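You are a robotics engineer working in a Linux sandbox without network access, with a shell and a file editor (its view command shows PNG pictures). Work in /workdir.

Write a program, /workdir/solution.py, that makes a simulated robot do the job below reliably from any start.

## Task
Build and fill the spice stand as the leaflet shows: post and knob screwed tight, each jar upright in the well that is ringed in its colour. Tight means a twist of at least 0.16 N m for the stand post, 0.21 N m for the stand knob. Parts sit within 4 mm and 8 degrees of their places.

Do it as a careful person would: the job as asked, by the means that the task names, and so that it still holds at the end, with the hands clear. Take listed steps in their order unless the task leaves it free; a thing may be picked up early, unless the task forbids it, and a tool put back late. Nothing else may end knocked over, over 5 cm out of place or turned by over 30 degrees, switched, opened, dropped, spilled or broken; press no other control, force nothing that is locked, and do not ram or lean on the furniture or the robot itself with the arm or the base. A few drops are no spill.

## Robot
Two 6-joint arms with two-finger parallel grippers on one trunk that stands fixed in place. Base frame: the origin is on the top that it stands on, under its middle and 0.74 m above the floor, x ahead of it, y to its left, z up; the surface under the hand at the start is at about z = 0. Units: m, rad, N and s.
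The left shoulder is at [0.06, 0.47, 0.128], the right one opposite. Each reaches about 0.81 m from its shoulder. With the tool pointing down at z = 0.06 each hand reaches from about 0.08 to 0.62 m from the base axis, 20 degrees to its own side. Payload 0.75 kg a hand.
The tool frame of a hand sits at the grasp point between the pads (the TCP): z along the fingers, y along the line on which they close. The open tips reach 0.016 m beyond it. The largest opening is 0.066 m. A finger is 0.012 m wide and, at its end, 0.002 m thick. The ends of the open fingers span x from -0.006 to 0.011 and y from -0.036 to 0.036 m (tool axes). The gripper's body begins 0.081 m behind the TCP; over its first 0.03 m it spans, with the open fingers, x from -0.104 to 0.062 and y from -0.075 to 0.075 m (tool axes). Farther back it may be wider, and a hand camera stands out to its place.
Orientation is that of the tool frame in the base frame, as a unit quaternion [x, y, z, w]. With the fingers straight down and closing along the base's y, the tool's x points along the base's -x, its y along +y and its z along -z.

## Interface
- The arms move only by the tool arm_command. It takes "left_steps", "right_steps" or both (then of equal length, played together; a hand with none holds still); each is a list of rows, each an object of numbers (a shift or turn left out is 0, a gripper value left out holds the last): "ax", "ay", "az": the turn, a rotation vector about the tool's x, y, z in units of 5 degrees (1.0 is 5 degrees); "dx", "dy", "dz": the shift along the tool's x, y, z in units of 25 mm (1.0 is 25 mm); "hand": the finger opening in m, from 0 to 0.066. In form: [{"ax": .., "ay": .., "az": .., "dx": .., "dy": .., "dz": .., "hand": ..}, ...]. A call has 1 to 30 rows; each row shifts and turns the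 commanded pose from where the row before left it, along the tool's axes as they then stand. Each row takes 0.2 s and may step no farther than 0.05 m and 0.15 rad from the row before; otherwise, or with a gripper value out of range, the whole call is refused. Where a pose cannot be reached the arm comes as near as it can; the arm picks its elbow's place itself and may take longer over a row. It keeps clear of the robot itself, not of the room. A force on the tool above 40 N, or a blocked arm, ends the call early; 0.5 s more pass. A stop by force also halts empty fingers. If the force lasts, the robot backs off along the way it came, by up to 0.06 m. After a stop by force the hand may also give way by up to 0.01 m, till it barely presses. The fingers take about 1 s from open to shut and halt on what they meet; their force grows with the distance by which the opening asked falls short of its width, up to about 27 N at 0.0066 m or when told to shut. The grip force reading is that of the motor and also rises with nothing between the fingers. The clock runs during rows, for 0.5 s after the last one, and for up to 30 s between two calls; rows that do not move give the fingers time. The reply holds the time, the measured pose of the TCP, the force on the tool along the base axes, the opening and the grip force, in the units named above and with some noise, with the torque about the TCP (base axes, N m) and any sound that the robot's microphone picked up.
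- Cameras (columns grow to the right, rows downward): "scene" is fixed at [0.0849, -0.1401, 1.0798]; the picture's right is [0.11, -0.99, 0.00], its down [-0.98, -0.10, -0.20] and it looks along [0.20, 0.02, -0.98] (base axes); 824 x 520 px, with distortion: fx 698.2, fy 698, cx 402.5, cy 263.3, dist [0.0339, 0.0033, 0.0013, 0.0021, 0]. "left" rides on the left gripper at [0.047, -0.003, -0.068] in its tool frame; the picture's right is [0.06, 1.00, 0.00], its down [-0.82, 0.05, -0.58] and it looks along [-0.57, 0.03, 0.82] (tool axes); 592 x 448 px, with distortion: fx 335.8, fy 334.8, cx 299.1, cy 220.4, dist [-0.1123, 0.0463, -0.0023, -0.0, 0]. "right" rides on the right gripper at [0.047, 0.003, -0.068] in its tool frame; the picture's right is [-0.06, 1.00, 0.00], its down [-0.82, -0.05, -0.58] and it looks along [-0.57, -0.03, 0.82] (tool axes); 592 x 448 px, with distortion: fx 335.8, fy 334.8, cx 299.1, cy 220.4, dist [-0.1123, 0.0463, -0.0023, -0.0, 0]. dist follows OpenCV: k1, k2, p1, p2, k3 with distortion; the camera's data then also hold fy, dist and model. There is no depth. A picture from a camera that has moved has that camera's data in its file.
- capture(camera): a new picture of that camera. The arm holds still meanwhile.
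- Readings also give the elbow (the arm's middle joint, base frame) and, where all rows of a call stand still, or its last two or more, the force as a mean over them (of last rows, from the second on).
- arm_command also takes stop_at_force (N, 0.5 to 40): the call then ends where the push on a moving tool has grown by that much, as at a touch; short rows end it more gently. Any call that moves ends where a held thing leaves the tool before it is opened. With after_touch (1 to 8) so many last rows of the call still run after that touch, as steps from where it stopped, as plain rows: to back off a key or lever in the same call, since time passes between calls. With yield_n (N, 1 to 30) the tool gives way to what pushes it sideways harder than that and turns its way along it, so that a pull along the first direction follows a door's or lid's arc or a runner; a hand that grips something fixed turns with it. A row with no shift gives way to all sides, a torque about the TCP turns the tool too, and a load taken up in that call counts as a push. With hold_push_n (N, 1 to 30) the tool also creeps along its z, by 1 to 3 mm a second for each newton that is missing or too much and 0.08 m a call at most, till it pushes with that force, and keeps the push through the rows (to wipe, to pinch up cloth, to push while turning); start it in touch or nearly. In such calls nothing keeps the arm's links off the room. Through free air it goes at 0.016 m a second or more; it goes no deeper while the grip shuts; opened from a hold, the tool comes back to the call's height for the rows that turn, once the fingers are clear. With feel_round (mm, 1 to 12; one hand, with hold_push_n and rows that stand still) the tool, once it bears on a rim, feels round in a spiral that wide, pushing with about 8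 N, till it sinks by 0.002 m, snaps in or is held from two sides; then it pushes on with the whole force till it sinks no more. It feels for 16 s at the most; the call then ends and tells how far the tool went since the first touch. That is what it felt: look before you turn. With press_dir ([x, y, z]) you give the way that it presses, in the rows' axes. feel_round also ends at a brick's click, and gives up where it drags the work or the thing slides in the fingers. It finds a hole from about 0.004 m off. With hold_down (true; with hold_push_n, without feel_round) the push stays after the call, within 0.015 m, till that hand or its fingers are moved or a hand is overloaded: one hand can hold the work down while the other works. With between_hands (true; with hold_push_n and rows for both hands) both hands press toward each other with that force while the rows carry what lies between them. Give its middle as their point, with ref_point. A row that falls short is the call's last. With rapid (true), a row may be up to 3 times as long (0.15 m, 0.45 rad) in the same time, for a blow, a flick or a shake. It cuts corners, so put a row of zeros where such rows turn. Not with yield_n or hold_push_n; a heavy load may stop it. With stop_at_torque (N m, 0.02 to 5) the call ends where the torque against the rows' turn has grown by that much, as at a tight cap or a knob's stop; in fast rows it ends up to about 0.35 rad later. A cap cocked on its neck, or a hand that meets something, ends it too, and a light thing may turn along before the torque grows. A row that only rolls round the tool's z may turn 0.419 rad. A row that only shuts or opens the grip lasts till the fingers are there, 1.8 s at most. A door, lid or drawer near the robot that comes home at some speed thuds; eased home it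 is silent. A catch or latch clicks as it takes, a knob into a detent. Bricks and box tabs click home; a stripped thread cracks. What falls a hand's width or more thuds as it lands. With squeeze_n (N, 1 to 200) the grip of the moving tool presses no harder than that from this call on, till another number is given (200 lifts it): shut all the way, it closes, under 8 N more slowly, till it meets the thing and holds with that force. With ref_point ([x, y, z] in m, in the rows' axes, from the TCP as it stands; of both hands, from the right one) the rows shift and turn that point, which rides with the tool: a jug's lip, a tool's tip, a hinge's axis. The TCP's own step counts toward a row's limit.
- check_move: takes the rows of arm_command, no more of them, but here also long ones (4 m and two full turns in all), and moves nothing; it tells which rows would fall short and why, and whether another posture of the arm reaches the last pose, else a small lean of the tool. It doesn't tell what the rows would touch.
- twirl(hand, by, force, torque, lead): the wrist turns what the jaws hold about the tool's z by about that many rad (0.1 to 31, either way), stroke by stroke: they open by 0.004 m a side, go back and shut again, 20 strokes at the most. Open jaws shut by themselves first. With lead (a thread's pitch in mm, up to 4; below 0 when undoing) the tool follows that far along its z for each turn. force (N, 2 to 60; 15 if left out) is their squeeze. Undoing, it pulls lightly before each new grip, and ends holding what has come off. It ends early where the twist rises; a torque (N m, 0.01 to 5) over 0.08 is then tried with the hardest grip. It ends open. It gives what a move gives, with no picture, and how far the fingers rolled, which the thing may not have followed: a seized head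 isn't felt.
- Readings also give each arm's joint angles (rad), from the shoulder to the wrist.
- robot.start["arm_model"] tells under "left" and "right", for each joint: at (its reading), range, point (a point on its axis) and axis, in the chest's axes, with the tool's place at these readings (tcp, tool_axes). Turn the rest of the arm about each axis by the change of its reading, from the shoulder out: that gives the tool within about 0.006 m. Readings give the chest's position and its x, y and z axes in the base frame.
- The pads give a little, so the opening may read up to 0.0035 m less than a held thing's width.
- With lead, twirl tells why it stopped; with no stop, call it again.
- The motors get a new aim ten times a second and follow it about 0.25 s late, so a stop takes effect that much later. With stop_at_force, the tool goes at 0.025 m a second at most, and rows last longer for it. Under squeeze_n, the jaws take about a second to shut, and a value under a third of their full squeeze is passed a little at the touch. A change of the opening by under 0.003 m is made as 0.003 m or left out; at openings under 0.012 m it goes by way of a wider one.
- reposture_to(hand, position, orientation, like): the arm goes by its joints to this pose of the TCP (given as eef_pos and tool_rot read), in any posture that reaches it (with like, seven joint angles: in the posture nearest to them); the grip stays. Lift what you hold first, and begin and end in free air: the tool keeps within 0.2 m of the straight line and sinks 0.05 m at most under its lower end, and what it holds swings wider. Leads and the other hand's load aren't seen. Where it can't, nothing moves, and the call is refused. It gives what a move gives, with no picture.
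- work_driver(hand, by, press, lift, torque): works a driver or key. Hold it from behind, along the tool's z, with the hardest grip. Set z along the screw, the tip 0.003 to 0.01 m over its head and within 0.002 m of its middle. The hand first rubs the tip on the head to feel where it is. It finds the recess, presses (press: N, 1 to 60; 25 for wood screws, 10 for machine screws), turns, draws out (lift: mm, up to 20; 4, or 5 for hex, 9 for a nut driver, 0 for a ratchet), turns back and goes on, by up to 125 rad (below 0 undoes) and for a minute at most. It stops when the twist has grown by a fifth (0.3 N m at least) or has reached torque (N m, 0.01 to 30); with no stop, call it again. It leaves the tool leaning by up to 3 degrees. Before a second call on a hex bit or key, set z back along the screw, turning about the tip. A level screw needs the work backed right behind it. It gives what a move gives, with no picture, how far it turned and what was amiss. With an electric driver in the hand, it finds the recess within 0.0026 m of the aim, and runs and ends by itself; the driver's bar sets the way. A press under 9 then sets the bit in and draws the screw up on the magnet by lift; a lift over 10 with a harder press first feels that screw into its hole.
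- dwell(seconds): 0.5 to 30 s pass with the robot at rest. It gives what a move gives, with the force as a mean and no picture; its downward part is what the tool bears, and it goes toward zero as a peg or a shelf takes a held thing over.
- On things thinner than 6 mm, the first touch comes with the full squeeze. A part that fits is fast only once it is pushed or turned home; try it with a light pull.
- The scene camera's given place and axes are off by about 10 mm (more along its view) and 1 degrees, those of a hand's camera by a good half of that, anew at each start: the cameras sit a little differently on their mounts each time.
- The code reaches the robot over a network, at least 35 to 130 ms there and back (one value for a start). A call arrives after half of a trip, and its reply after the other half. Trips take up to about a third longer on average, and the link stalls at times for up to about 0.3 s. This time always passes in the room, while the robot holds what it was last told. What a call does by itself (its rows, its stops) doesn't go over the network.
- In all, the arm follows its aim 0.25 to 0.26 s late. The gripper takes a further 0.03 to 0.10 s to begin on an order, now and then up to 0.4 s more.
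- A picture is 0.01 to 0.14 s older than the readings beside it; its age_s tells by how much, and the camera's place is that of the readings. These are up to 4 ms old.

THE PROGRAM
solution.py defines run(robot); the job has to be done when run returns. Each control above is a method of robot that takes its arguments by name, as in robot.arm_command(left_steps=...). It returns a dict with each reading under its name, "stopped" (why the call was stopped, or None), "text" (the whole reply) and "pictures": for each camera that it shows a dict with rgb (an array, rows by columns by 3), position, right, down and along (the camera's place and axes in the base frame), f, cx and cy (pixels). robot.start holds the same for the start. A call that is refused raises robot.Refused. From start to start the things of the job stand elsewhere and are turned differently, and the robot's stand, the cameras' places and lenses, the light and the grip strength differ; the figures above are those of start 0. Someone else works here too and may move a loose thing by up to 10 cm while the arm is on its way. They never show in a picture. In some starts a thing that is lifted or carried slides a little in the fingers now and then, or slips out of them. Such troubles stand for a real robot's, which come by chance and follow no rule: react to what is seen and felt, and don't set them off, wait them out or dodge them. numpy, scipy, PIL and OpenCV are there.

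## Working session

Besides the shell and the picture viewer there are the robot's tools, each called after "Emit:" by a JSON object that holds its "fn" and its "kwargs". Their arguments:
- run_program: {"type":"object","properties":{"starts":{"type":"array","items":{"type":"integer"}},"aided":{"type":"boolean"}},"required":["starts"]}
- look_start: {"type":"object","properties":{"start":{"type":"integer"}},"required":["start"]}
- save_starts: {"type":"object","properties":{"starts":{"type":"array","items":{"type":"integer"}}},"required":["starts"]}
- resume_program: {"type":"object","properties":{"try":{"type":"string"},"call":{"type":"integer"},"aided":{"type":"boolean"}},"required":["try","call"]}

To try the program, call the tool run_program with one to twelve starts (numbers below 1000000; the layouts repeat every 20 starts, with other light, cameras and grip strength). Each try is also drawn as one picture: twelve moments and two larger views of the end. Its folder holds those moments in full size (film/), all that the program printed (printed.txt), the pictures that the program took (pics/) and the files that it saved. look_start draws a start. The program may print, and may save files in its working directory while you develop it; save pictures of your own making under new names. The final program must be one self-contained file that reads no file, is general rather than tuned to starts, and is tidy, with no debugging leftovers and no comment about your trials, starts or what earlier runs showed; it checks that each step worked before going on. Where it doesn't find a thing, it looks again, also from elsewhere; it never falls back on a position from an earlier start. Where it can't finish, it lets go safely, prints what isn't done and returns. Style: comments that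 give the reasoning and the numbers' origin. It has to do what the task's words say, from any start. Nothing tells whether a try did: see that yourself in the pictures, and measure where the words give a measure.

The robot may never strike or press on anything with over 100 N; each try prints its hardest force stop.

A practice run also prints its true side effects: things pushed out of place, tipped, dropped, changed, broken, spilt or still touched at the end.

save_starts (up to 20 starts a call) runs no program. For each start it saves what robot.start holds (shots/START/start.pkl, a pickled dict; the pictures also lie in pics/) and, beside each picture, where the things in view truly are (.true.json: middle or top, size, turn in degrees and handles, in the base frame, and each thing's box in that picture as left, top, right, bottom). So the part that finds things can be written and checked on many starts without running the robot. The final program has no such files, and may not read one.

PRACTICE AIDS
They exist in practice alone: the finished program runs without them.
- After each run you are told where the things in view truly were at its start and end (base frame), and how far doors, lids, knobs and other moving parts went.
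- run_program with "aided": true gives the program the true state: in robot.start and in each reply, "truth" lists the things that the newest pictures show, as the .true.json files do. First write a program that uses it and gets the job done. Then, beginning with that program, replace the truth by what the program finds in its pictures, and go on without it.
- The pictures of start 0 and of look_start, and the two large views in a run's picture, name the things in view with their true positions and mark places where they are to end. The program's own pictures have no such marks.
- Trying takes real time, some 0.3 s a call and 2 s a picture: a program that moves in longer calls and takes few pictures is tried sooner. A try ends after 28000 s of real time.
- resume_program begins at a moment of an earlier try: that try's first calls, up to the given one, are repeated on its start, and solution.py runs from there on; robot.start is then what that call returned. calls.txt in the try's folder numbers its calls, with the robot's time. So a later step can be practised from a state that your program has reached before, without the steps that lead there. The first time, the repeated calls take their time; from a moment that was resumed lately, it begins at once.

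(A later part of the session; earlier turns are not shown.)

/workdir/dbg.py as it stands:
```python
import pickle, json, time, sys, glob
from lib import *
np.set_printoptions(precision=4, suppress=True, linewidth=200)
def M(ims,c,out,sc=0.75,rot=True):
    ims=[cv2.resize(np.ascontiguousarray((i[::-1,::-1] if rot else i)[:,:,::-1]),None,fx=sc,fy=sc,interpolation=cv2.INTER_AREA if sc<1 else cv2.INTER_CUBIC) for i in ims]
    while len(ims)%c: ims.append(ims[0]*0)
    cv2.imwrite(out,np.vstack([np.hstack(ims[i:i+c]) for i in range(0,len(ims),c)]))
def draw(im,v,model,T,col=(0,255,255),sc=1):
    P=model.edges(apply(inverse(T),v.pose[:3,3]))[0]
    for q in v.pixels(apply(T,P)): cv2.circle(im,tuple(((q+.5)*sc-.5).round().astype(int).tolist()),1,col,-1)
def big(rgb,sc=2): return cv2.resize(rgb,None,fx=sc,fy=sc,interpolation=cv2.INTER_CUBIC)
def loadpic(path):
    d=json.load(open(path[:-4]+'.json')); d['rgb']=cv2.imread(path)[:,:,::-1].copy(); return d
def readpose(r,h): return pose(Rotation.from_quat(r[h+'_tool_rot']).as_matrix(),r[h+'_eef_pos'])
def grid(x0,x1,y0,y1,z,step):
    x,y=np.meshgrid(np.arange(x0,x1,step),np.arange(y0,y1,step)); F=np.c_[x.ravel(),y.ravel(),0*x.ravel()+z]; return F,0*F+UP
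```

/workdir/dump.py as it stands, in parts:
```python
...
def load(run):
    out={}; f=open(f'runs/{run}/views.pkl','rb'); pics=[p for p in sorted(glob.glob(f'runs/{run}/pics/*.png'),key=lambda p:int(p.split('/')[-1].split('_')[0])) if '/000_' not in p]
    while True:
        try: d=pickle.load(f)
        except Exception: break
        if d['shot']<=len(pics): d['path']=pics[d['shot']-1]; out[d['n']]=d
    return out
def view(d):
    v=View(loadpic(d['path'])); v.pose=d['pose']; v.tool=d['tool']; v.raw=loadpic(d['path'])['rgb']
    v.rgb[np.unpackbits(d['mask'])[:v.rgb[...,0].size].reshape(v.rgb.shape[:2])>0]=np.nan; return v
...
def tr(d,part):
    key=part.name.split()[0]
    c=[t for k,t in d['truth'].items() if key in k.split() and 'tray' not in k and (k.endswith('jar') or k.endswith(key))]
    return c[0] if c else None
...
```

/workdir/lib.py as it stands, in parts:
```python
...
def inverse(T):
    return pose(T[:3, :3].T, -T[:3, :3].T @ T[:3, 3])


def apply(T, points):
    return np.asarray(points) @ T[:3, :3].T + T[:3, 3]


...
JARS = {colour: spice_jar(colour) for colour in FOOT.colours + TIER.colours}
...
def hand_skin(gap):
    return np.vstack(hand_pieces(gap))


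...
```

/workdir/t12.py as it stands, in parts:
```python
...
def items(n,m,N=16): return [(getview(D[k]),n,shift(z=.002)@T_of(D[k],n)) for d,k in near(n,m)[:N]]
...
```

```bash
cd /workdir && for v in 0 1 2 3 4; do echo "var $v"; grep -h "^RES $v" runs/020_start*/log.txt | awk '{printf "%s/%s/%s/%s/%s%s ",$4,$6,$8,$10,$12,substr($13,1,1)}'; echo; done; grep -h -E "Trouble|Error" runs/020_start*/log.txt | sort | uniq -c; grep -h "call" runs/020_start7/log.txt | head -5 | cut -c1-330
```

```text
var 0
14.8/2.1/8.8/2/0.3l 7.2/15.0/1.0/2/0.7l 10.4/120.3/0.2/1/0.3l 9.1/0.1/1.9/2/0.2l 15.0/0.6/9.2/1/0.3l 5.6/0.1/1.0/2/0.3l 14.8/1.2/10.9/2/0.2l 15.0/0.0/6.9/1/0.4l 8.6/0.2/1.3/2/0.3r 8.4/0.2/0.7/2/0.3r 8.3/2.5/1.6/2/0.3l 8.0/0.2/3.0/1/0.2l 15.2/1.8/10.3/2/0.1l 7.8/0.1/3.2/1/0.2l 10.2/0.1/2.1/1/0.4l 15.3/2.0/12.7/1/0.2l 
var 1
11.1/0.1/-1.1/8/0.3l 14.7/0.7/-0.2/8/0.5l 12.7/1.3/-0.6/9/0.2l 16.7/3.6/3.0/7/0.3l 15.9/1.2/0.1/7/0.2l 12.4/0.3/-2.0/8/0.1l 10.8/1.3/-1.0/7/0.3l 6.2/0.9/-0.9/7/0.3l 3.3/0.2/-1.3/7/0.1l 9.9/0.0/-0.3/6/0.2r 9.1/0.6/-0.9/6/0.1r 11.0/0.3/0.1/7/0.1l 10.4/0.2/-0.7/7/0.2l 6.2/0.7/-0.7/8/0.2l 10.3/0.1/-0.8/8/0.2l 5.4/0.2/-1.1/7/0.2l 6.2/0.2/-1.7/7/0.1l 
var 2
16.4/1.9/-0.7/8/0.5l 9.6/3.1/-2.0/8/0.5l 15.4/0.3/-0.3/9/0.1l 3.6/0.3/-0.4/8/0.5l 13.1/1.5/-1.1/7/0.1l 5.2/2.1/-2.1/7/0.4l 2.9/0.2/-2.6/7/0.5l 8.1/0.8/-2.3/7/0.1l 9.8/73.9/0.2/6/0.2r 10.2/1.5/-1.1/6/0.4r 6.4/0.1/0.4/8/0.1l 9.5/0.3/-0.5/7/0.3l 6.9/0.1/-0.9/7/0.1l 11.1/14.6/-1.3/7/0.1l 6.2/0.2/-1.3/7/0.3l 6.7/0.0/-1.7/7/0.4l 
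var 3
0.5/4.0/6.2/7/0.2l 0.7/5.6/9.3/20/0.3l 1.1/6.8/11.3/20/0.4l 0.5/2.0/7.7/20/0.3l 0.6/2.7/7.3/19/0.5l 0.2/1.9/3.1/6/0.2l 0.2/0.8/8.1/19/0.1l 0.3/1.7/1.2/6/0.4l -0.3/0.4/5.4/19/0.5r -0.4/0.5/8.9/20/0.2r 0.1/1.8/12.1/19/0.2l 0.2/2.1/-0.7/6/0.3l 0.1/1.2/7.9/19/0.4l 0.1/1.8/1.3/6/0.1l 0.0/0.9/4.3/19/0.3l 0.1/0.7/6.6/19/0.4l 
var 4
6.6/0.2/-1.8/6/0.5l 8.6/1.0/-2.3/4/0.3l 9.7/0.7/-1.2/3/0.3l 3.7/0.2/0.4/4/0.1l 9.8/0.1/0.9/5/0.2l 7.5/0.4/0.0/5/0.2l 4.2/0.1/-2.5/5/0.2l 6.7/0.1/-1.4/5/0.1l 7.2/0.1/-3.6/4/0.2r 6.7/0.0/-3.3/4/0.0r 9.0/104.3/-0.4/5/0.0l 6.9/0.2/-0.8/4/0.1l 8.9/0.9/-0.9/4/0.5l 5.7/0.1/1.4/3/0.3l 7.3/0.1/-3.1/5/0.0l 8.1/0.1/-1.3/5/0.2l 
     10 Trouble: the foot is not to be seen
    call 97 arm_command t196 ['the right tool went since the first touch: [0.0004, -0.0002, -0.001]']
    call 119 arm_command t232 ['the right tool went since the first touch: [-0.0016, -0.0021, -0.0007]']
    call 209 arm_command t369 ['the left tool went since the first touch: [0.0017, -0.0002, -0.0004]']
    call 232 arm_command t399 ['the left tool went since the first touch: [-0.0009, 0.0009, -0.0147]', 'stopped in row 3 (left hand): it sank and bears again, or is held from two sides; the commanded pose is now the measured one']
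    call 293 arm_command t492 ['the left tool went since the first touch: [-0.0014, 0.0002, -0.0004]']
```

```bash
cd /workdir && head -8 runs/020_start8/log.txt | cut -c1-150; cat > t20.py <<'E'
from dump import *
D=load('020_start7'); last=None; prev=None
for n,d in D.items():
    t=tr(d,JARS['purple']); s=(t['centre'],t['tilt']) if t else None
    if s!=last: print(n,d['side'],s,'prev',prev); last=s
    prev=n
ims=[view(D[n]).raw for n in D if n<=n and D[n]['side']][:0]
D8=load('020_start8'); d=list(D8.values())[0]; v=view(d)
im=v.raw.copy(); im[np.isnan(v.rgb[...,0])]//=2
cv2.imwrite('v.png',im[:,:,::-1])
E
python3 t20.py; grep -E "purple|pick" runs/020_start7/log.txt | sed 's/  */ /g' | cut -c1-110
```

```text
[0 t0 cpu1] calibrate
      5 anywhere foot NONE
Trouble: the foot is not to be seen
[5 t12 cpu1] recover
[7 t14 cpu1] calibrate
      8 anywhere foot NONE
Trouble: the foot is not to be seen
[8 t14 cpu1] recover
5 None ([0.334, 0.057, 0.042], 0) prev None
57 right ([0.307, 0.071, 0.043], 2) prev 53
60 right ([0.306, 0.071, 0.042], 0) prev 57
 45 anywhere purple jar 142 0.84 err [ 2 -2 -1] tilt 0.9/0
 47 near purple jar shown 1.00 137 0.82 err [ 3 -2 2] tilt 0.4/0
[54 t114 cpu16] pick right green jar tilt40
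 57 near purple jar shown 0.35 55 0.81 err [ 18 -11 0] tilt 2.2/2
[162 t285 cpu24] pick left yellow jar tilt20
 165 near purple jar shown 0.00 NONE
[261 t432 cpu28] pick left red jar tilt30
 265 near purple jar shown 0.06 NONE
[366 t582 cpu32] pick left blue jar tilt30
Not in place: black jar, brown jar, knob, orange jar, pink jar, post, purple jar, teal jar, tier, white jar
```

View /workdir/v.png

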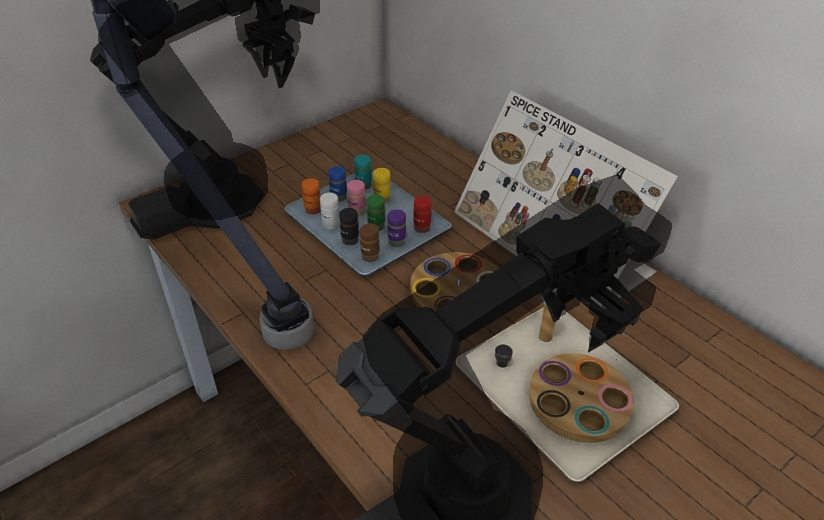

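```bash
cd /workdir && cat > t20.py <<'E'
from dump import *
D=load('020_start7'); d=D[57]; T=d['tool']; print(T.round(3)); print(d['places']['purple jar'][:3,3],d['places']['green jar'][:3,3], d['gap'])
for c in ([0.307+.004,0.071-.003,0.004],[.338,.054,.004]):
    P=apply(inverse(T),JARS['purple'].skin+c); H=hand_skin(0.06)
    dd=np.linalg.norm(P[:,None]-H[None],axis=2); i,j=np.unravel_index(dd.argmin(),dd.shape); print(dd.min(),P[i],H[j], apply(T,H[j]))
print(apply(T,hand_skin(.06))[:,2].min())
for s in range(20):
    p=pickle.load(open(f'shots/{s}/start.pkl','rb'))['pictures']['scene']; print(s,np.round(p['position'],2),np.round(p['along'],2),end=' | ')
M([view(D[57]).raw,view(D[60]).raw],2,'v.png',0.9)
E
python3 t20.py; ls runs/020_start7/film; sed -n 52,58p runs/020_start7/calls.txt
```

```text
[[ 0.202 -0.966 -0.159  0.352]
 [-0.742 -0.257  0.619  0.078]
 [-0.639 -0.007 -0.769  0.13 ]
 [ 0.     0.     0.     1.   ]]
[0.3371 0.0551 0.0058] [0.3383 0.1267 0.0059] 0.0601
0.032985664621274925 [0.0263 0.0233 0.0418] [0.0088 0.0299 0.0146] [0.3227 0.0725 0.1125]
0.03248679548006891 [0.0312 0.0253 0.0377] [0.0088 0.0299 0.0146] [0.3227 0.0725 0.1125]
0.11252083586962061
0 [ 0.08 -0.14  1.08] [ 0.2   0.02 -0.98] | 1 [-0.09 -0.02  0.64] [ 0.51 -0.12 -0.85] | 2 [-0.05  0.05  1.05] [ 0.27 -0.11 -0.96] | 3 [-0.1  -0.07  1.43] [ 0.29  0.04 -0.96] | 4 [-0.01  0.07  1.07] [ 0.25 -0.07 -0.97] | 5 [ 0.06 -0.02  1.07] [ 0.18 -0.05 -0.98] | 6 [ 0.   -0.04  1.07] [ 0.24 -0.01 -0.97] | 7 [-0.05 -0.34  1.02] [ 0.27  0.29 -0.92] | 8 [-0.35 -0.88  1.01] [ 0.42  0.6  -0.68] | 9 [ 0.02 -0.04  1.08] [ 0.22 -0.04 -0.98] | 10 [ 0.01 -0.    1.08] [ 0.22 -0.05 -0.98] | 11 [ 0.02 -0.26  1.05] [ 0.21  0.22 -0.95] | 12 [-0.07 -0.24  1.03] [ 0.35  0.19 -0.91] | 13 [0.05 0.16 1.06] [ 0.22 -0.12 -0.97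] | 14 [0.05 0.18 1.05] [ 0.22 -0.11 -0.97] | 15 [-0.08  0.04  1.04] [ 0.31 -0.1  -0.95] | 16 [-0.24  0.1   1.36] [ 0.38 -0.08 -0.92] | 17 [-0.21  0.43  0.74] [ 0.55 -0.49 -0.68] | 18 [-0.26 -0.1   1.4 ] [ 0.4   0.03 -0.92] | 19 [-0.1   0.15  1.42] [ 0.27 -0.06 -0.96] | 00_0s.png
01_25s.png
02_51s.png
03_98s.png
04_129s.png
05_162s.png
06_232s.png
07_291s.png
08_369s.png
09_519s.png
10_647s.png
11_761s.png
52 110.8 s arm_command
53 110.9 s capture
54 114.4 s arm_command
55 115.6 s arm_command
56 121.5 s arm_command
57 121.6 s capture
58 124.0 s arm_command
```

View /workdir/v.png

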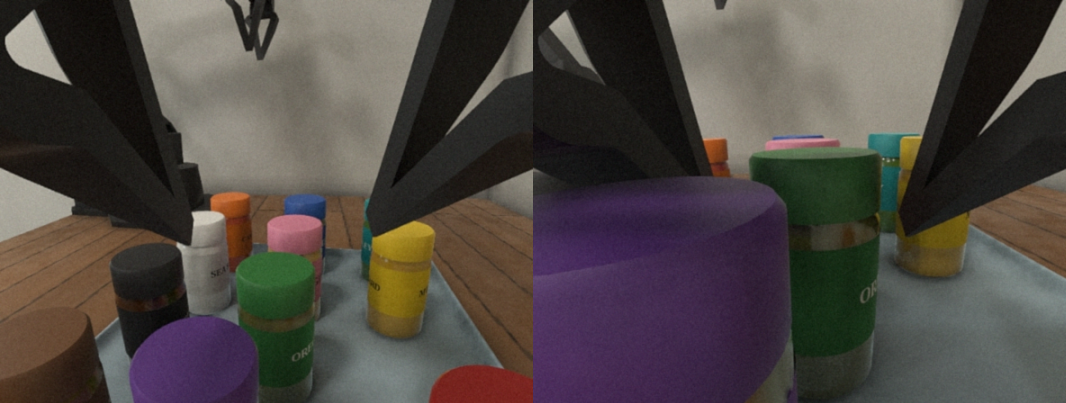

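```bash
cd /workdir && wc -l src/*.py && cat src/a_base.py src/b_parts.py
```

```text
  116 src/a_base.py
  209 src/b_parts.py
  298 src/c_vision.py
   86 src/d_linkage.py
   75 src/e_room.py
  249 src/f_arm.py
  262 src/g_lookout.py
   86 src/h_plan.py
  373 src/i_job.py
 1754 total
"""Build and fill the spice stand.

The leaflet's order: post onto the foot, six jars into the foot, tier onto the post, knob onto
the post, five jars into the tier.

The arms' readings are millimetres and degrees off, so the program first calibrates each hand:
its camera against its fingers, and its joints against the coloured rings of the foot. Every part
is then found by fitting its outline to a hand camera's picture: before it is gripped, while it
is held, and after it is let go.

Lengths are in m and angles in rad. A pose is a 4 x 4 matrix. The parts' sizes and colours were
measured in the hand cameras' pictures, the gripper's in the robot's description and in pictures.
"""
import collections
import copy
import functools
import itertools

import cv2
import numpy as np
from scipy.optimize import least_squares
from scipy.spatial.transform import Rotation

UP = np.array([0.0, 0.0, 1.0])
DEG = np.pi / 180


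class Trouble(Exception):
    """A step did not work; the message says what was seen or felt."""


# ---------------------------------------------------------------------------------------------
# Poses

def pose(rot=None, at=(0, 0, 0)):
    T = np.eye(4)
    T[:3, 3] = at
    if rot is not None:
        T[:3, :3] = rot
    return T


def shift(x=0.0, y=0.0, z=0.0):
    return pose(at=(x, y, z))


def rot_y(a):
    return np.array([[np.cos(a), 0, np.sin(a)], [0, 1, 0], [-np.sin(a), 0, np.cos(a)]])


def rot_z(a):
    return np.array([[np.cos(a), -np.sin(a), 0], [np.sin(a), np.cos(a), 0], [0, 0, 1]])


def inverse(T):
    return pose(T[:3, :3].T, -T[:3, :3].T @ T[:3, 3])


def apply(T, points):
    return np.asarray(points) @ T[:3, :3].T + T[:3, 3]


def from_vector(x):
    """The pose of a shift x[:3] and a rotation vector x[3:]."""
    return pose(cv2.Rodrigues(np.array(x[3:], float))[0], x[:3])


def to_vector(T):
    return np.r_[T[:3, 3], Rotation.from_matrix(T[:3, :3]).as_rotvec()]


def blend(A, B, share):
    """The pose that lies this share of the way from A to B."""
    turn = to_vector(inverse(A) @ B)[3:] * share
    return pose(A[:3, :3] @ cv2.Rodrigues(turn)[0], A[:3, 3] + share * (B[:3, 3] - A[:3, 3]))


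def unit(v):
    return v / (np.linalg.norm(v, axis=-1, keepdims=True) + 1e-12)


def wrap(a):
    return (a + np.pi) % (2 * np.pi) - np.pi


def bearing(v):
    return np.arctan2(v[1], v[0])


def lean(T):
    """The angle between a pose's z axis and the vertical."""
    return np.arccos(np.clip(T[2, 2], -1, 1))


def apart(A, B):
    """The distance between two poses, seen from above."""
    return np.linalg.norm(A[:2, 3] - B[:2, 3])


def turn_onto(a, b):
    """The smallest rotation that takes the direction a to the direction b."""
    axis = np.cross(a, b)
    return cv2.Rodrigues(unit(axis) * np.arctan2(np.linalg.norm(axis), a @ b))[0]


def circle(n):
    a = np.linspace(0, 2 * np.pi, n, endpoint=False)
    return np.c_[np.cos(a), np.sin(a), np.zeros(n)]


def facing(heading, tilt=0.0):
    """Tool axes with the fingers down and the camera looking toward `heading`; a positive
    `tilt` swings the fingertips that way too. The pads stay upright."""
    return rot_z(heading) @ rot_y(-tilt) @ np.diag([-1.0, 1.0, -1.0])


# ---------------------------------------------------------------------------------------------
# What the parts look like

# Mean RGB of each surface in the hand cameras' pictures.
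PAINTS = {
    "green": (50, 98, 47), "white": (175, 168, 155), "red": (135, 36, 30),
    "blue": (38, 65, 125), "yellow": (185, 148, 42), "brown": (88, 60, 42),
    "pink": (175, 102, 118), "orange": (180, 85, 30), "purple": (88, 52, 118),
    "black": (40, 39, 38), "teal": (38, 105, 102), "wood": (126, 95, 57),
    "steel": (108, 106, 102), "finger": (32, 29, 26),
    "gloss": (54, 45, 36),  # The knob's black sides, which mirror the wood round them.
}


def tint(rgb):
    """Colour without brightness. The 6 grey levels added keep dark, grainy pixels neutral."""
    rgb = np.asarray(rgb, np.float32) + 6
    return rgb / rgb.sum(-1, keepdims=True)


def likeness(rgb, paint):
    """0 to 1: how well pixels match a paint. Colour casts move the tint by about 0.03; a sheen
    takes up to half of its strength but leaves the hue; sides are half as bright as tops."""
    paint = np.asarray(paint, np.float32)
    hue, off = tint(paint) - 1 / 3, tint(rgb) - tint(paint)
    strength = np.linalg.norm(hue, axis=-1)
    stronger = (off * unit(hue)).sum(-1)
    aside = (off * off).sum(-1) - stronger ** 2
    allowed = 0.035 + strength * np.where(stronger > 0, 0.1, 0.25)
    light = np.log((rgb.sum(-1) + 30) / (paint.sum(-1) + 30))
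    light = light - np.clip(light, -0.6, 0.25)
    return np.nan_to_num(np.exp(-0.5 * (aside / 0.035 ** 2 + (stronger / allowed) ** 2
                                        + (light / 0.35) ** 2)))


def skin_of(solids):
    """Points about 10 mm apart on the rims and sides of cylinders (radius, bottom, top)."""
    return np.vstack([r * circle(max(int(r / 0.0016), 4)) + z * UP for r, low, high in solids
                      for z in np.linspace(low, high, 2 + int((high - low) / 0.015))])


# Each model below tells, for an eye at a given place in its frame, the edges that show: points
# on them, their directions, the direction into the painted side, and that side's paint. A part's
# `solids` are the cylinders that enclose it.

class Plate:
    """A round plate with ringed wells. Its frame is in the middle of its top face, turned as in
    the leaflet's view from above."""
    RING_IN, RING_OUT = 0.0232, 0.0284
    behind = PAINTS["wood"]

    def __init__(self, name, colours, first, pitch, radius, height, depth, stud=0.0):
        self.name, self.colours = name, colours
        self.radius, self.height, self.depth, self.stud = radius, height, depth, stud
        self.solids = [(radius, -height, 0.0), (0.004, 0.0, stud)]
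        self.middle = np.zeros(3)
        self.skin = skin_of(self.solids)
        self.wells = dict(zip(colours, pitch * circle(len(colours)) @ rot_z(first).T))

    def edges(self, eye):
        out = np.tile(circle(48), (len(self.colours), 1))
        middles = np.repeat(list(self.wells.values()), 48, axis=0)
        paints = np.repeat([PAINTS[c] for c in self.colours], 48, axis=0)
        return middles + self.RING_OUT * out, np.cross(UP, out), -out, paints


class Turned:
    """A part that is round about its z axis, with its frame in the middle of its underside.
    `outline` runs from the bottom up as (radius, height, paint of the face that follows), in mm;
    glass and faces of no fixed look have no paint."""
    behind = None

    def __init__(self, name, outline):
        self.name = name
        self.corners = np.array([(r, z) for r, z, _ in outline]) / 1000
        self.paints = [paint for _, _, paint in outline]
        self.radius, self.height = self.corners.max(axis=0)
        self.middle = 0.6 * self.height * UP  # Of what is painted, and so of what a fit rests on.
        self.solids = []
        for (r0, z0), (r1, z1) in zip(self.corners, self.corners[1:]):
            if z1 > z0 and self.solids and abs(self.solids[-1][0] - r0) < 0.001:
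                self.solids[-1][2] = z1
            elif z1 > z0:
                self.solids.append([max(r0, r1), z0, z1])
        self.skin = skin_of(self.solids)

    def radius_at(self, z):
        r, h = self.corners.T
        return np.interp(z, h + 1e-7 * np.arange(len(h)), r, left=0, right=0)

    def hides(self, points, eye):
        """Whether the part stands between these points and the eye."""
        steps = np.arange(0.001, 0.12, 0.002)[:, None]
        way = points[:, None] + steps * unit(eye - points)[:, None]
        inside = np.hypot(way[..., 0], way[..., 1]) < self.radius_at(way[..., 2]) - 0.0003
        return inside.any(axis=1)

    def faces(self, eye, n):
        """For each face: points round its two ends, and which of them look toward the eye."""
        out = circle(n) @ rot_z(bearing(eye)).T
        for (r0, z0), (r1, z1), paint in zip(self.corners, self.corners[1:], self.paints):
            low, high = r0 * out + z0 * UP, r1 * out + z1 * UP
            front = (((z1 - z0) * out + (r0 - r1) * UP) * (eye - low)).sum(axis=1) > 0
            yield low, high, front, paint

    def edges(self, eye, n=48):
        found = []
        faces = list(self.faces(eye, n))
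        for face, next_face in zip(faces, faces[1:]):
            rim = face[1]
            for (low, high, front, paint), other, sign in ((face, next_face, -1),
                                                           (next_face, face, 1)):
                # A rim shows where the next face is turned away or has another paint, and all
                # round a level face, which takes the light differently.
                shows = front & (~other[2] | (other[3] != paint) | (low[0, 2] == high[0, 2]))
                if paint and shows.any():
                    found.append((rim[shows], unit(np.cross(UP, rim))[shows],
                                  sign * unit(high - low)[shows], paint))
        far = np.hypot(eye[0], eye[1])
        for (r0, z0), (r1, z1), paint in zip(self.corners, self.corners[1:], self.paints):
            if paint and r0 == r1 and far > 1.05 * r0:
                z = np.arange(z0 + 0.0015, z1 - 0.001, 0.12 / n)[:, None]
                for sign in (1, -1):
                    out = rot_z(bearing(eye) + sign * np.arccos(r0 / far))[:, 0]
                    found.append((r0 * out + z * UP, 0 * z + UP, 0 * z - out, paint))
        points, along, inward = (np.vstack([f[i] for f in found]) for i in range(3))
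        paints = np.vstack([np.tile(PAINTS[f[3]], (len(f[0]), 1)) for f in found])
        seen = ~self.hides(points, eye)
        return points[seen], along[seen], inward[seen], paints[seen]

    def patches(self, eye):
        """Points in the middle of the painted faces that show, and their paints."""
        found = [(low[front] + share * (high - low)[front], paint)
                 for low, high, front, paint in self.faces(eye, 10) for share in (0.25, 0.75)
                 if paint and np.linalg.norm(high[0] - low[0]) > 0.009]
        points = np.vstack([f[0] for f in found])
        paints = np.vstack([np.tile(PAINTS[f[1]], (len(f[0]), 1)) for f in found])
        seen = ~self.hides(points, eye)
        return points[seen], paints[seen]


class Fingers:
    """The two fingers at a given opening, in the tool frame. Each is a wedge that widens and
    thickens from its tip back; its inner face slopes away from the middle."""
    TIP = 0.0146
    middle, behind = np.zeros(3), None

    def __init__(self, gap):
        self.gap = gap

    def section(self, back, side):
        """One finger's corners this far back from its tip: inner far, inner near, outer near,
        outer far (near is the camera's side)."""
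        far, near = -0.0011 - 0.361 * back, 0.0088 + 0.202 * back
        inner = self.gap / 2 - 0.0001 + 0.102 * back
        outer = self.gap / 2 + min(0.0018 + 0.441 * back, 0.030)
        return np.array([(x, side * y, self.TIP - back) for x, y in
                         ((far, inner), (near, inner), (near, outer), (far, outer))])

    def wedge(self, side):
        return np.vstack([self.section(back, side) for back in np.arange(0, 0.07, 0.006)])

    def edges(self, eye):
        found = []
        for side in (1, -1):
            tip, back = self.section(0, side), self.section(0.045, side)
            for a, b, inward, n in ((tip[0], back[0], (0, side, 0), 20),
                                    (tip[0], tip[1], (0, side, 0), 10),
                                    (tip[2], back[2], (-1, 0, 0), 20)):
                share = np.linspace(0.1, 0.9, n)[:, None]
                found.append((a + share * (b - a), 0 * share + unit(b - a), 0 * share + inward))
        points, along, inward = (np.vstack([f[i] for f in found]) for i in range(3))
        return points, along, inward, np.tile(PAINTS["finger"], (len(points), 1))


FOOT = Plate("foot", ("green", "white", "red", "blue", "yellow", "brown"), first=0.0,
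             pitch=0.066, radius=0.098, height=0.028, depth=0.018, stud=0.016)
TIER = Plate("tier", ("pink", "orange", "purple", "black", "teal"), first=18 * DEG,
             pitch=0.057, radius=0.088, height=0.020, depth=0.014)
POST = Turned("post", [(0, 0, None), (12.5, 0, "wood"), (12.5, 101, None), (21, 101, "steel"),
                       (21, 105, "steel"), (4, 105, None), (4, 139, None), (0, 139, None)])
KNOB = Turned("knob", [(0, 0, "black"), (11, 0, "gloss"), (11, 21, "black"), (16, 21, "gloss"),
                       (16, 34, "black"), (13, 37, "black"), (0, 37, None)])


def spice_jar(colour):
    # From the bottom up: glass, label, glass, lid. The salt looks the same as its label.
    glass = colour if colour == "white" else None
    return Turned(colour + " jar", [
        (0, 0, None), (17.5, 0, glass), (20, 2.5, glass), (20, 19.6, colour), (20, 53.2, glass),
        (19.8, 60.3, colour), (19.8, 75.5, colour), (18.8, 76.5, colour), (0, 76.5, None)])


JARS = {colour: spice_jar(colour) for colour in FOOT.colours + TIER.colours}

# For each part: the plate that it goes on, its place in that plate's frame, and how far above
# that place it first meets the stud or the well's rim.
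SEATS = {POST: (FOOT, np.eye(4), FOOT.stud),
         TIER: (FOOT, shift(z=0.105 + TIER.height), 0.034),
         KNOB: (TIER, np.eye(4), 0.014)}
SEATS.update({JARS[colour]: (plate, shift(*(well - plate.depth * UP)), plate.depth)
              for plate in (FOOT, TIER) for colour, well in plate.wells.items()})
STEPS = [[POST], [JARS[c] for c in FOOT.colours], [TIER], [KNOB], [JARS[c] for c in TIER.colours]]


def names(parts):
    return ", ".join(sorted(part.name for part in parts))
```

```bash
cd /workdir && cat src/i_job.py
```

```text
# ---------------------------------------------------------------------------------------------
# The job

class Job:
    SHOULDERS = {"left": (0.06, 0.47, 0.128), "right": (0.06, -0.47, 0.128)}
    # In N m as the wrist reads it: half over the least that counts as tight, to allow for the
    # joint's friction; and the most that it reads on a free thread (0.04, with 0.025 of noise).
    TWIST, RUNNING = {POST: 0.24, KNOB: 0.315}, 0.11
    THREAD = {POST: 0.0055, KNOB: 0.008}  # How far over its seat a screwed part comes to rest on the thread.

    def __init__(self, robot):
        self.robot, self.room = robot, Room(self.SHOULDERS.values())
        self.places = self.room.places
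        self.arms = [Arm(robot, side, Linkage(at), self.room)
                     for side, at in self.SHOULDERS.items()]
        self.lookout = Lookout(robot, self.room, self.arms)
        self.came_from = None  # Where the part in hand was taken.

    def seat(self, part):
        plate, place, _ = SEATS[part]
        return self.places[plate] @ place

    def posture(self, arm, part, T, in_hand, gap, rise):
        tool, _ = best_posture(arm, part, T, in_hand, gap, rise)
        if tool is None:
            raise Trouble(f"the {arm.side} hand has no room for the {part.name}")
        return tool

    # Taking and leaving

    def see(self, arm, part, others=()):
        """Measure a part and others from where the hand is; all must be where they were."""
        self.lookout.unsure.add(part)
        self.lookout.review(arm.look(), {part, *others})
        if self.lookout.unsure:
            raise Trouble("not where expected: " + names(self.lookout.unsure))

    def centre(self, arm, part, grip):
        """With the open fingers round a part, put them right by what the camera shows."""
        within = 0.0012 if part in self.TWIST else 0.002
        for _ in range(4):
            self.see(arm, part)
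            T = min(holding_poses(arm, part, self.places[part], grip.in_hand),
                    key=lambda T: np.linalg.norm(T - arm.tool()))
            if apart(T, arm.tool()) < 1.2 * within and abs((T - arm.tool())[2, 3]) < 0.004:
                return
            arm.settle(T, within)

    def approach(self, arm, part, grip):
        """Look at a part from close by, then lower the open fingers round it."""
        def tool():
            return self.posture(arm, part, self.places[part], grip.in_hand, grip.wide, 0.02)

        arm.grip(grip.wide)
        T = self.posture(arm, part, self.places[part], grip.in_hand, grip.wide, 0.02)
        back = T @ shift(z=-0.075)
        arm.travel(back if arm.clearance(arm.linkage.joints(back)) > 0.01 else arm.above(T, 0.06))
        self.see(arm, part, self.lookout.loose_parts(self.places[part], 0.2))
        T = tool()
        arm.travel(arm.above(T, 0.05))
        if arm.slide(T, stop_at_force=25):
            raise Trouble(f"the hand met something on its way down to the {part.name}")
        self.centre(arm, part, grip)

    def pick(self, arm, part, grip):
        self.approach(arm, part, grip)
        arm.grip(0.0)
        self.came_from = self.places.pop(part)
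        arm.held, arm.grip_used, arm.in_hand = part, grip, inverse(arm.tool()) @ self.came_from
        self.check_hold(arm)
        arm.rise(0.05)
        self.check_hold(arm)

    def check_hold(self, arm):
        if not arm.holds(arm.grip_used):
            raise Trouble(f"the fingers stand {arm.gap * 1000:.0f} mm apart: "
                          f"they don't hold the {arm.held.name}")

    def let_go(self, arm, T):
        """Open the fingers and rise; the part is then expected at T."""
        part = arm.held
        arm.grip(arm.grip_used.narrow)
        arm.held = None
        self.room.put(part, T)
        self.lookout.unsure.add(part)
        arm.rise(0.04)

    # Putting in place

    def sight(self, arm, watcher):
        """The held part's offset from its seat, and the seat, from one picture by the watcher."""
        plate, place, _ = SEATS[arm.held]
        view = watcher.look()
        if watcher is not arm:
            view.tool = arm.tool()
            view = view.without(arm.shapes())
        self.check_hold(arm)
        self.lookout.measure_held(arm, view)
        fit, shown = self.lookout.near(view, plate, 0.008)
        if fit:
            self.room.put(plate, fit.pose)
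        elif shown > 0.2:
            self.lookout.unsure.add(plate)
            raise Trouble(f"the {plate.name} is not where it was")
        seat = (fit.pose if fit else self.places[plate]) @ place
        return inverse(seat) @ view.tool @ arm.in_hand, seat

    def align(self, arm, watcher):
        """Bring the held part over its stud or well. Gives the tool's pose for its seat."""
        part, height = arm.held, hover(arm.held)

        def tool(seat):
            return self.posture(arm, part, seat, arm.in_hand, arm.grip_used.narrow, height)

        # The chamfers catch 2 mm on a stud and 3.5 mm in a well; each move errs by 0.8 mm.
        within = 0.0013 if part in JARS.values() else 0.0008
        for attempt in range(7):
            off, seat = self.sight(arm, watcher)
            T = tool(seat)
            if (np.hypot(*off[:2, 3]) < within + 0.00015 * attempt
                    and abs(off[2, 3] - height) < 0.004 and lean(off) < 2 * DEG):
                return T
            if off[2, 3] < height - 0.004:
                arm.rise(height + 0.008 - off[2, 3])
            arm.slide(shift(z=height) @ T)
            arm.settle(shift(z=height) @ T, within, arm.in_hand[:3, 3])
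        raise Trouble(f"the {part.name} can't be brought over its place")

    def lower(self, arm, watcher, rest):
        """Carry the held part to its stud or well and lower it till it rests this far over its
        seat. Gives its pose there."""
        part, entry = arm.held, SEATS[arm.held][2]
        T = self.posture(arm, part, self.seat(part), arm.in_hand, arm.grip_used.narrow, hover(part))
        arm.travel(arm.above(T, hover(part) + 0.025))
        for _ in range(4):
            T = self.align(arm, watcher)
            # The first step is short, so that a part which lands on the rim is hardly pressed.
            for step, height in enumerate((entry - 0.006, rest - 0.002, rest - 0.002)):
                arm.slide(shift(z=height) @ T, stop_at_force=25)
                off, seat = self.sight(arm, watcher)
                if off[2, 3] > entry - 0.0025:
                    break
                if step and off[2, 3] < rest + 0.003:
                    return seat @ off
                arm.trim[2] -= np.clip(off[2, 3] - height, -0.004, 0.004)
            arm.rise(hover(part) + 0.01 - off[2, 3])
        raise Trouble(f"the {part.name} doesn't go down into its place")

    def misfit(self, part, off):
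        """What is amiss with a part at this offset from its seat, or None. The task allows 4 mm
        and 8 degrees; the rest is left for the error of the measurement."""
        turn = np.linalg.norm(to_vector(off)[3:]) if isinstance(part, Plate) else lean(off)
        distance = np.linalg.norm(apply(off, part.middle) - part.middle)
        if distance > 0.003 or turn > 5 * DEG:
            return f"the {part.name} is {distance * 1000:.0f} mm and {turn / DEG:.0f} degrees off"
        return None

    def check_seat(self, view, part):
        """Count a part to the stand if this picture shows it in its place."""
        plate, place, _ = SEATS[part]
        on, fit = self.lookout.near(view, plate, 0.008)[0], self.lookout.near(view, part, 0.006)[0]
        if not fit:
            raise Trouble(f"the {part.name} is not seen in its place")
        amiss = self.misfit(part, inverse((on.pose if on else self.places[plate]) @ place) @ fit.pose)
        if amiss:
            self.room.put(part, fit.pose)
            raise Trouble(amiss)
        self.accept(part)

    def accept(self, part):
        self.places[part] = self.seat(part)
        self.room.stand.add(part)
        self.lookout.unsure.discard(part)

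    def stroke(self, arm, part):
        """Turn the gripped part as far as the wrist goes; tells whether it has become tight."""
        # The hand goes down first: otherwise the thread would draw the stand up off the table.
        arm.slide(shift(z=-0.002) @ arm.linkage.tool(arm.aim))
        easy = hard = 0
        for _ in range(60):
            left = arm.ROLL - arm.command[5]
            if left < 0.04:
                return False
            # The twist grows over the last radian of the thread; that is felt out in small steps.
            if easy < 4:
                arm.roll(0.04)
                twist = -arm.reply[arm.side + "_ft_torque"][2] * arm.tool()[2, 2]
                easy = easy + 1 if twist < self.RUNNING else 0
                hard += twist > self.TWIST[part]
                if hard == 7 or twist > self.TWIST[part] + 0.15:
                    return True
            else:
                arm.roll(left, 0.19, stop_at_torque=0.08)
                easy = 0
        raise Trouble(f"the {part.name} turns stiffly but doesn't get tight")

    def tighten(self, arm, part, grip):
        """Screw down the part that stands on its stud between the fingers. The post takes four
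        turns and the knob six."""
        for _ in range(10):
            arm.grip(0.0)
            tight = arm.holds(grip) and self.stroke(arm, part)
            arm.grip(grip.wide)
            if tight:
                arm.rise(0.03)
                return self.check_seat(arm.look(), part)
            arm.roll(-arm.ROLL - arm.command[5])
            self.lookout.review(arm.look(), [SEATS[part][0]])
            self.centre(arm, part, grip)
        raise Trouble(f"the {part.name} doesn't get tight")

    def post_watcher(self, arm):
        """The held tier fills its own hand's picture, so the other hand watches from the side."""
        watcher = next(other for other in self.arms if other is not arm)
        target = self.places[FOOT][:3, 3] + 0.09 * UP
        for view in self.lookout.views_of(target, self.room.stand, 0.36, [45], [watcher]):
            fit, _ = self.lookout.near(view, FOOT)
            if fit:
                self.room.put(FOOT, fit.pose)
                return watcher
        self.lookout.unsure.add(FOOT)
        raise Trouble(f"the {watcher.side} hand can't watch the post")

    # Setting down elsewhere

    def put_aside(self, arm, spot):
        part = arm.held

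        def tool():
            return self.posture(arm, part, spot, arm.in_hand, arm.grip_used.narrow, 0.03)

        arm.travel(arm.above(tool(), 0.04))
        self.lookout.measure_held(arm, arm.look())
        T = tool()
        arm.slide(shift(z=0.012) @ T)
        arm.settle(shift(z=0.012) @ T, 0.004)
        arm.slide(shift(z=-0.002) @ T, stop_at_force=25)
        self.let_go(arm, spot)
        self.see(arm, part)

    def spare_spots(self, part):
        """Places where a part can stand on a flat, bare surface: those of one tint all round in
        the scene camera's picture, away from all that is recorded."""
        self.lookout.make_way()
        view = self.lookout.scene()
        spots = grid((0.19, 0.45), (-0.4, 0.4), 0.01) + 0.002 * UP
        rings = np.vstack([r * circle(16) for r in np.array([0.3, 0.7, 1]) * (part.radius + 0.014)])
        tints = tint(view.colours(view.pixels(spots[:, None] + rings)))
        even = np.nan_to_num(abs(tints - tints.mean(axis=1, keepdims=True)).max(axis=(1, 2)), nan=1)
        room = self.room.clearance(spots[:, None] + 0.015 * UP, -1, [part]) - part.radius
        spots = spots[(even < 0.035) & (room > 0.025)]
        # Those that both arms reach best come first.
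        spots = spots[np.argsort(np.max([np.linalg.norm(spots - arm.linkage.shoulder, axis=1)
                                         for arm in self.arms], axis=0))]
        while len(spots):
            yield shift(*spots[0] + (part.height if isinstance(part, Plate) else 0) * UP)
            spots = spots[np.linalg.norm(spots - spots[0], axis=1) > 0.04]

    def tilts(self, part):
        """The tool's tilts in degrees for putting a part in place. Screwing needs none."""
        return [0] if part in self.TWIST else [0, 10, 20, 30, 40]

    def relay(self, part, better_than):
        """Stand a part upright where an arm can take it on to its place, if that makes for two
        moves that are rated better than this. Tells whether it did."""
        lying = lean(self.places[part]) > 45 * DEG
        tilts, moves = [-50, 50, 60, 70] if lying else [-20, 0, 10, 20, 30, 40], []
        for spot in self.spare_spots(part):
            first = best_move(self.arms, part, self.places[part], spot, tilts)
            second = first and best_move(self.arms, part, spot, self.seat(part), self.tilts(part))
            if second:
                moves.append((min(first[0], second[0]), *first[1:], spot))
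            if len(moves) == 3:
                break
        rating, arm, grip, spot = max(moves, key=lambda m: m[0], default=(-1, None, None, None))
        if rating <= better_than:
            return False
        self.pick(arm, part, grip)
        self.put_aside(arm, spot)
        return True

    # The order of work

    def install(self, part):
        """Take a part a step on toward its place, from wherever it is."""
        off = inverse(self.seat(part)) @ self.places[part]
        if part not in self.TWIST and not self.misfit(part, off):
            return self.accept(part)
        on_stud = (part in self.TWIST and np.hypot(*off[:2, 3]) < 0.004 and lean(off) < 5 * DEG
                   and abs(off[2, 3]) < self.THREAD[part] + 0.003)
        self.room.hands.clear()  # The other hand will be out of the way.
        move = best_move(self.arms, part, self.places[part], self.seat(part), self.tilts(part))
        rating, arm, grip = move or (-1, None, None)
        # With less than 6 mm to spare, a way in two moves may be the safer one.
        if rating < 0.006 and not on_stud and self.relay(part, rating + 0.004):
            return None
        if not move:
            raise Trouble(f"there is no way to bring the {part.name} to its place")
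        self.lookout.make_way(arm)
        if on_stud:
            self.approach(arm, part, grip)
            return self.tighten(arm, part, grip)
        watcher = self.post_watcher(arm) if part is TIER else arm
        self.pick(arm, part, grip)
        if part in self.TWIST:
            self.room.put(part, self.lower(arm, watcher, self.THREAD[part]))
            arm.held = None
            return self.tighten(arm, part, grip)
        self.lower(arm, watcher, 0.0)
        self.let_go(arm, self.seat(part))
        view = watcher.look()
        return self.check_seat(view if watcher is arm else view.without(arm.shapes()), part)

    def recover(self):
        """After a trouble: get the hands clear and empty, and doubt what may have been hit."""
        for arm in self.arms:
            arm.read(self.robot.dwell(seconds=0.5))
            if arm.held and not arm.holds(arm.grip_used):
                part, arm.held = arm.held, None
                below = shift(*(arm.tool() @ arm.in_hand)[:2, 3], self.came_from[2, 3])
                self.room.put(part, below)
                self.lookout.unsure.update(self.lookout.loose_parts(below, 0.15), [FOOT])
                arm.grip(arm.grip_used.narrow)
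            if arm.clearance(arm.q()) < arm.MARGIN:
                arm.rise(0.05)
        for arm in self.arms:
            if arm.held:
                self.free_hand(arm)

    def free_hand(self, arm):
        part = arm.held
        back = [self.came_from] if lean(self.came_from) == 0 else []
        for spot in itertools.chain(back, self.spare_spots(part)):
            if best_posture(arm, part, spot, arm.in_hand, arm.grip_used.narrow, 0.03)[0] is not None:
                self.lookout.make_way(arm)
                return self.put_aside(arm, spot)
        raise Trouble(f"there is no place to set the {part.name} down")

    def next_part(self):
        """The next part in the leaflet's order. Wells far from the jars' side are filled first."""
        for step in STEPS:
            left = [part for part in step if part not in self.room.stand]
            if left:
                return min(left, key=lambda part: self.seat(part)[1, 3])
        return None

    def work(self):
        calibrated, tries, troubled = False, collections.Counter(), False
        while not calibrated or self.next_part():
            part = calibrated and self.next_part()
            tries[part] += 1
            if tries[part] > 10:
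                break
            try:
                if troubled:
                    self.recover()
                    troubled = False
                if calibrated:
                    self.lookout.make_sure()
                    self.install(part)
                else:
                    self.lookout.calibrate()
                    calibrated = True
            except (Trouble, self.robot.Refused) as trouble:
                print("Trouble:", trouble)
                troubled = True
        self.lookout.make_way()
        undone = set(SEATS) - self.room.stand
        print("Not in place: " + names(undone) if undone else "The stand is built and filled.")


def run(robot):
    Job(robot).work()
```

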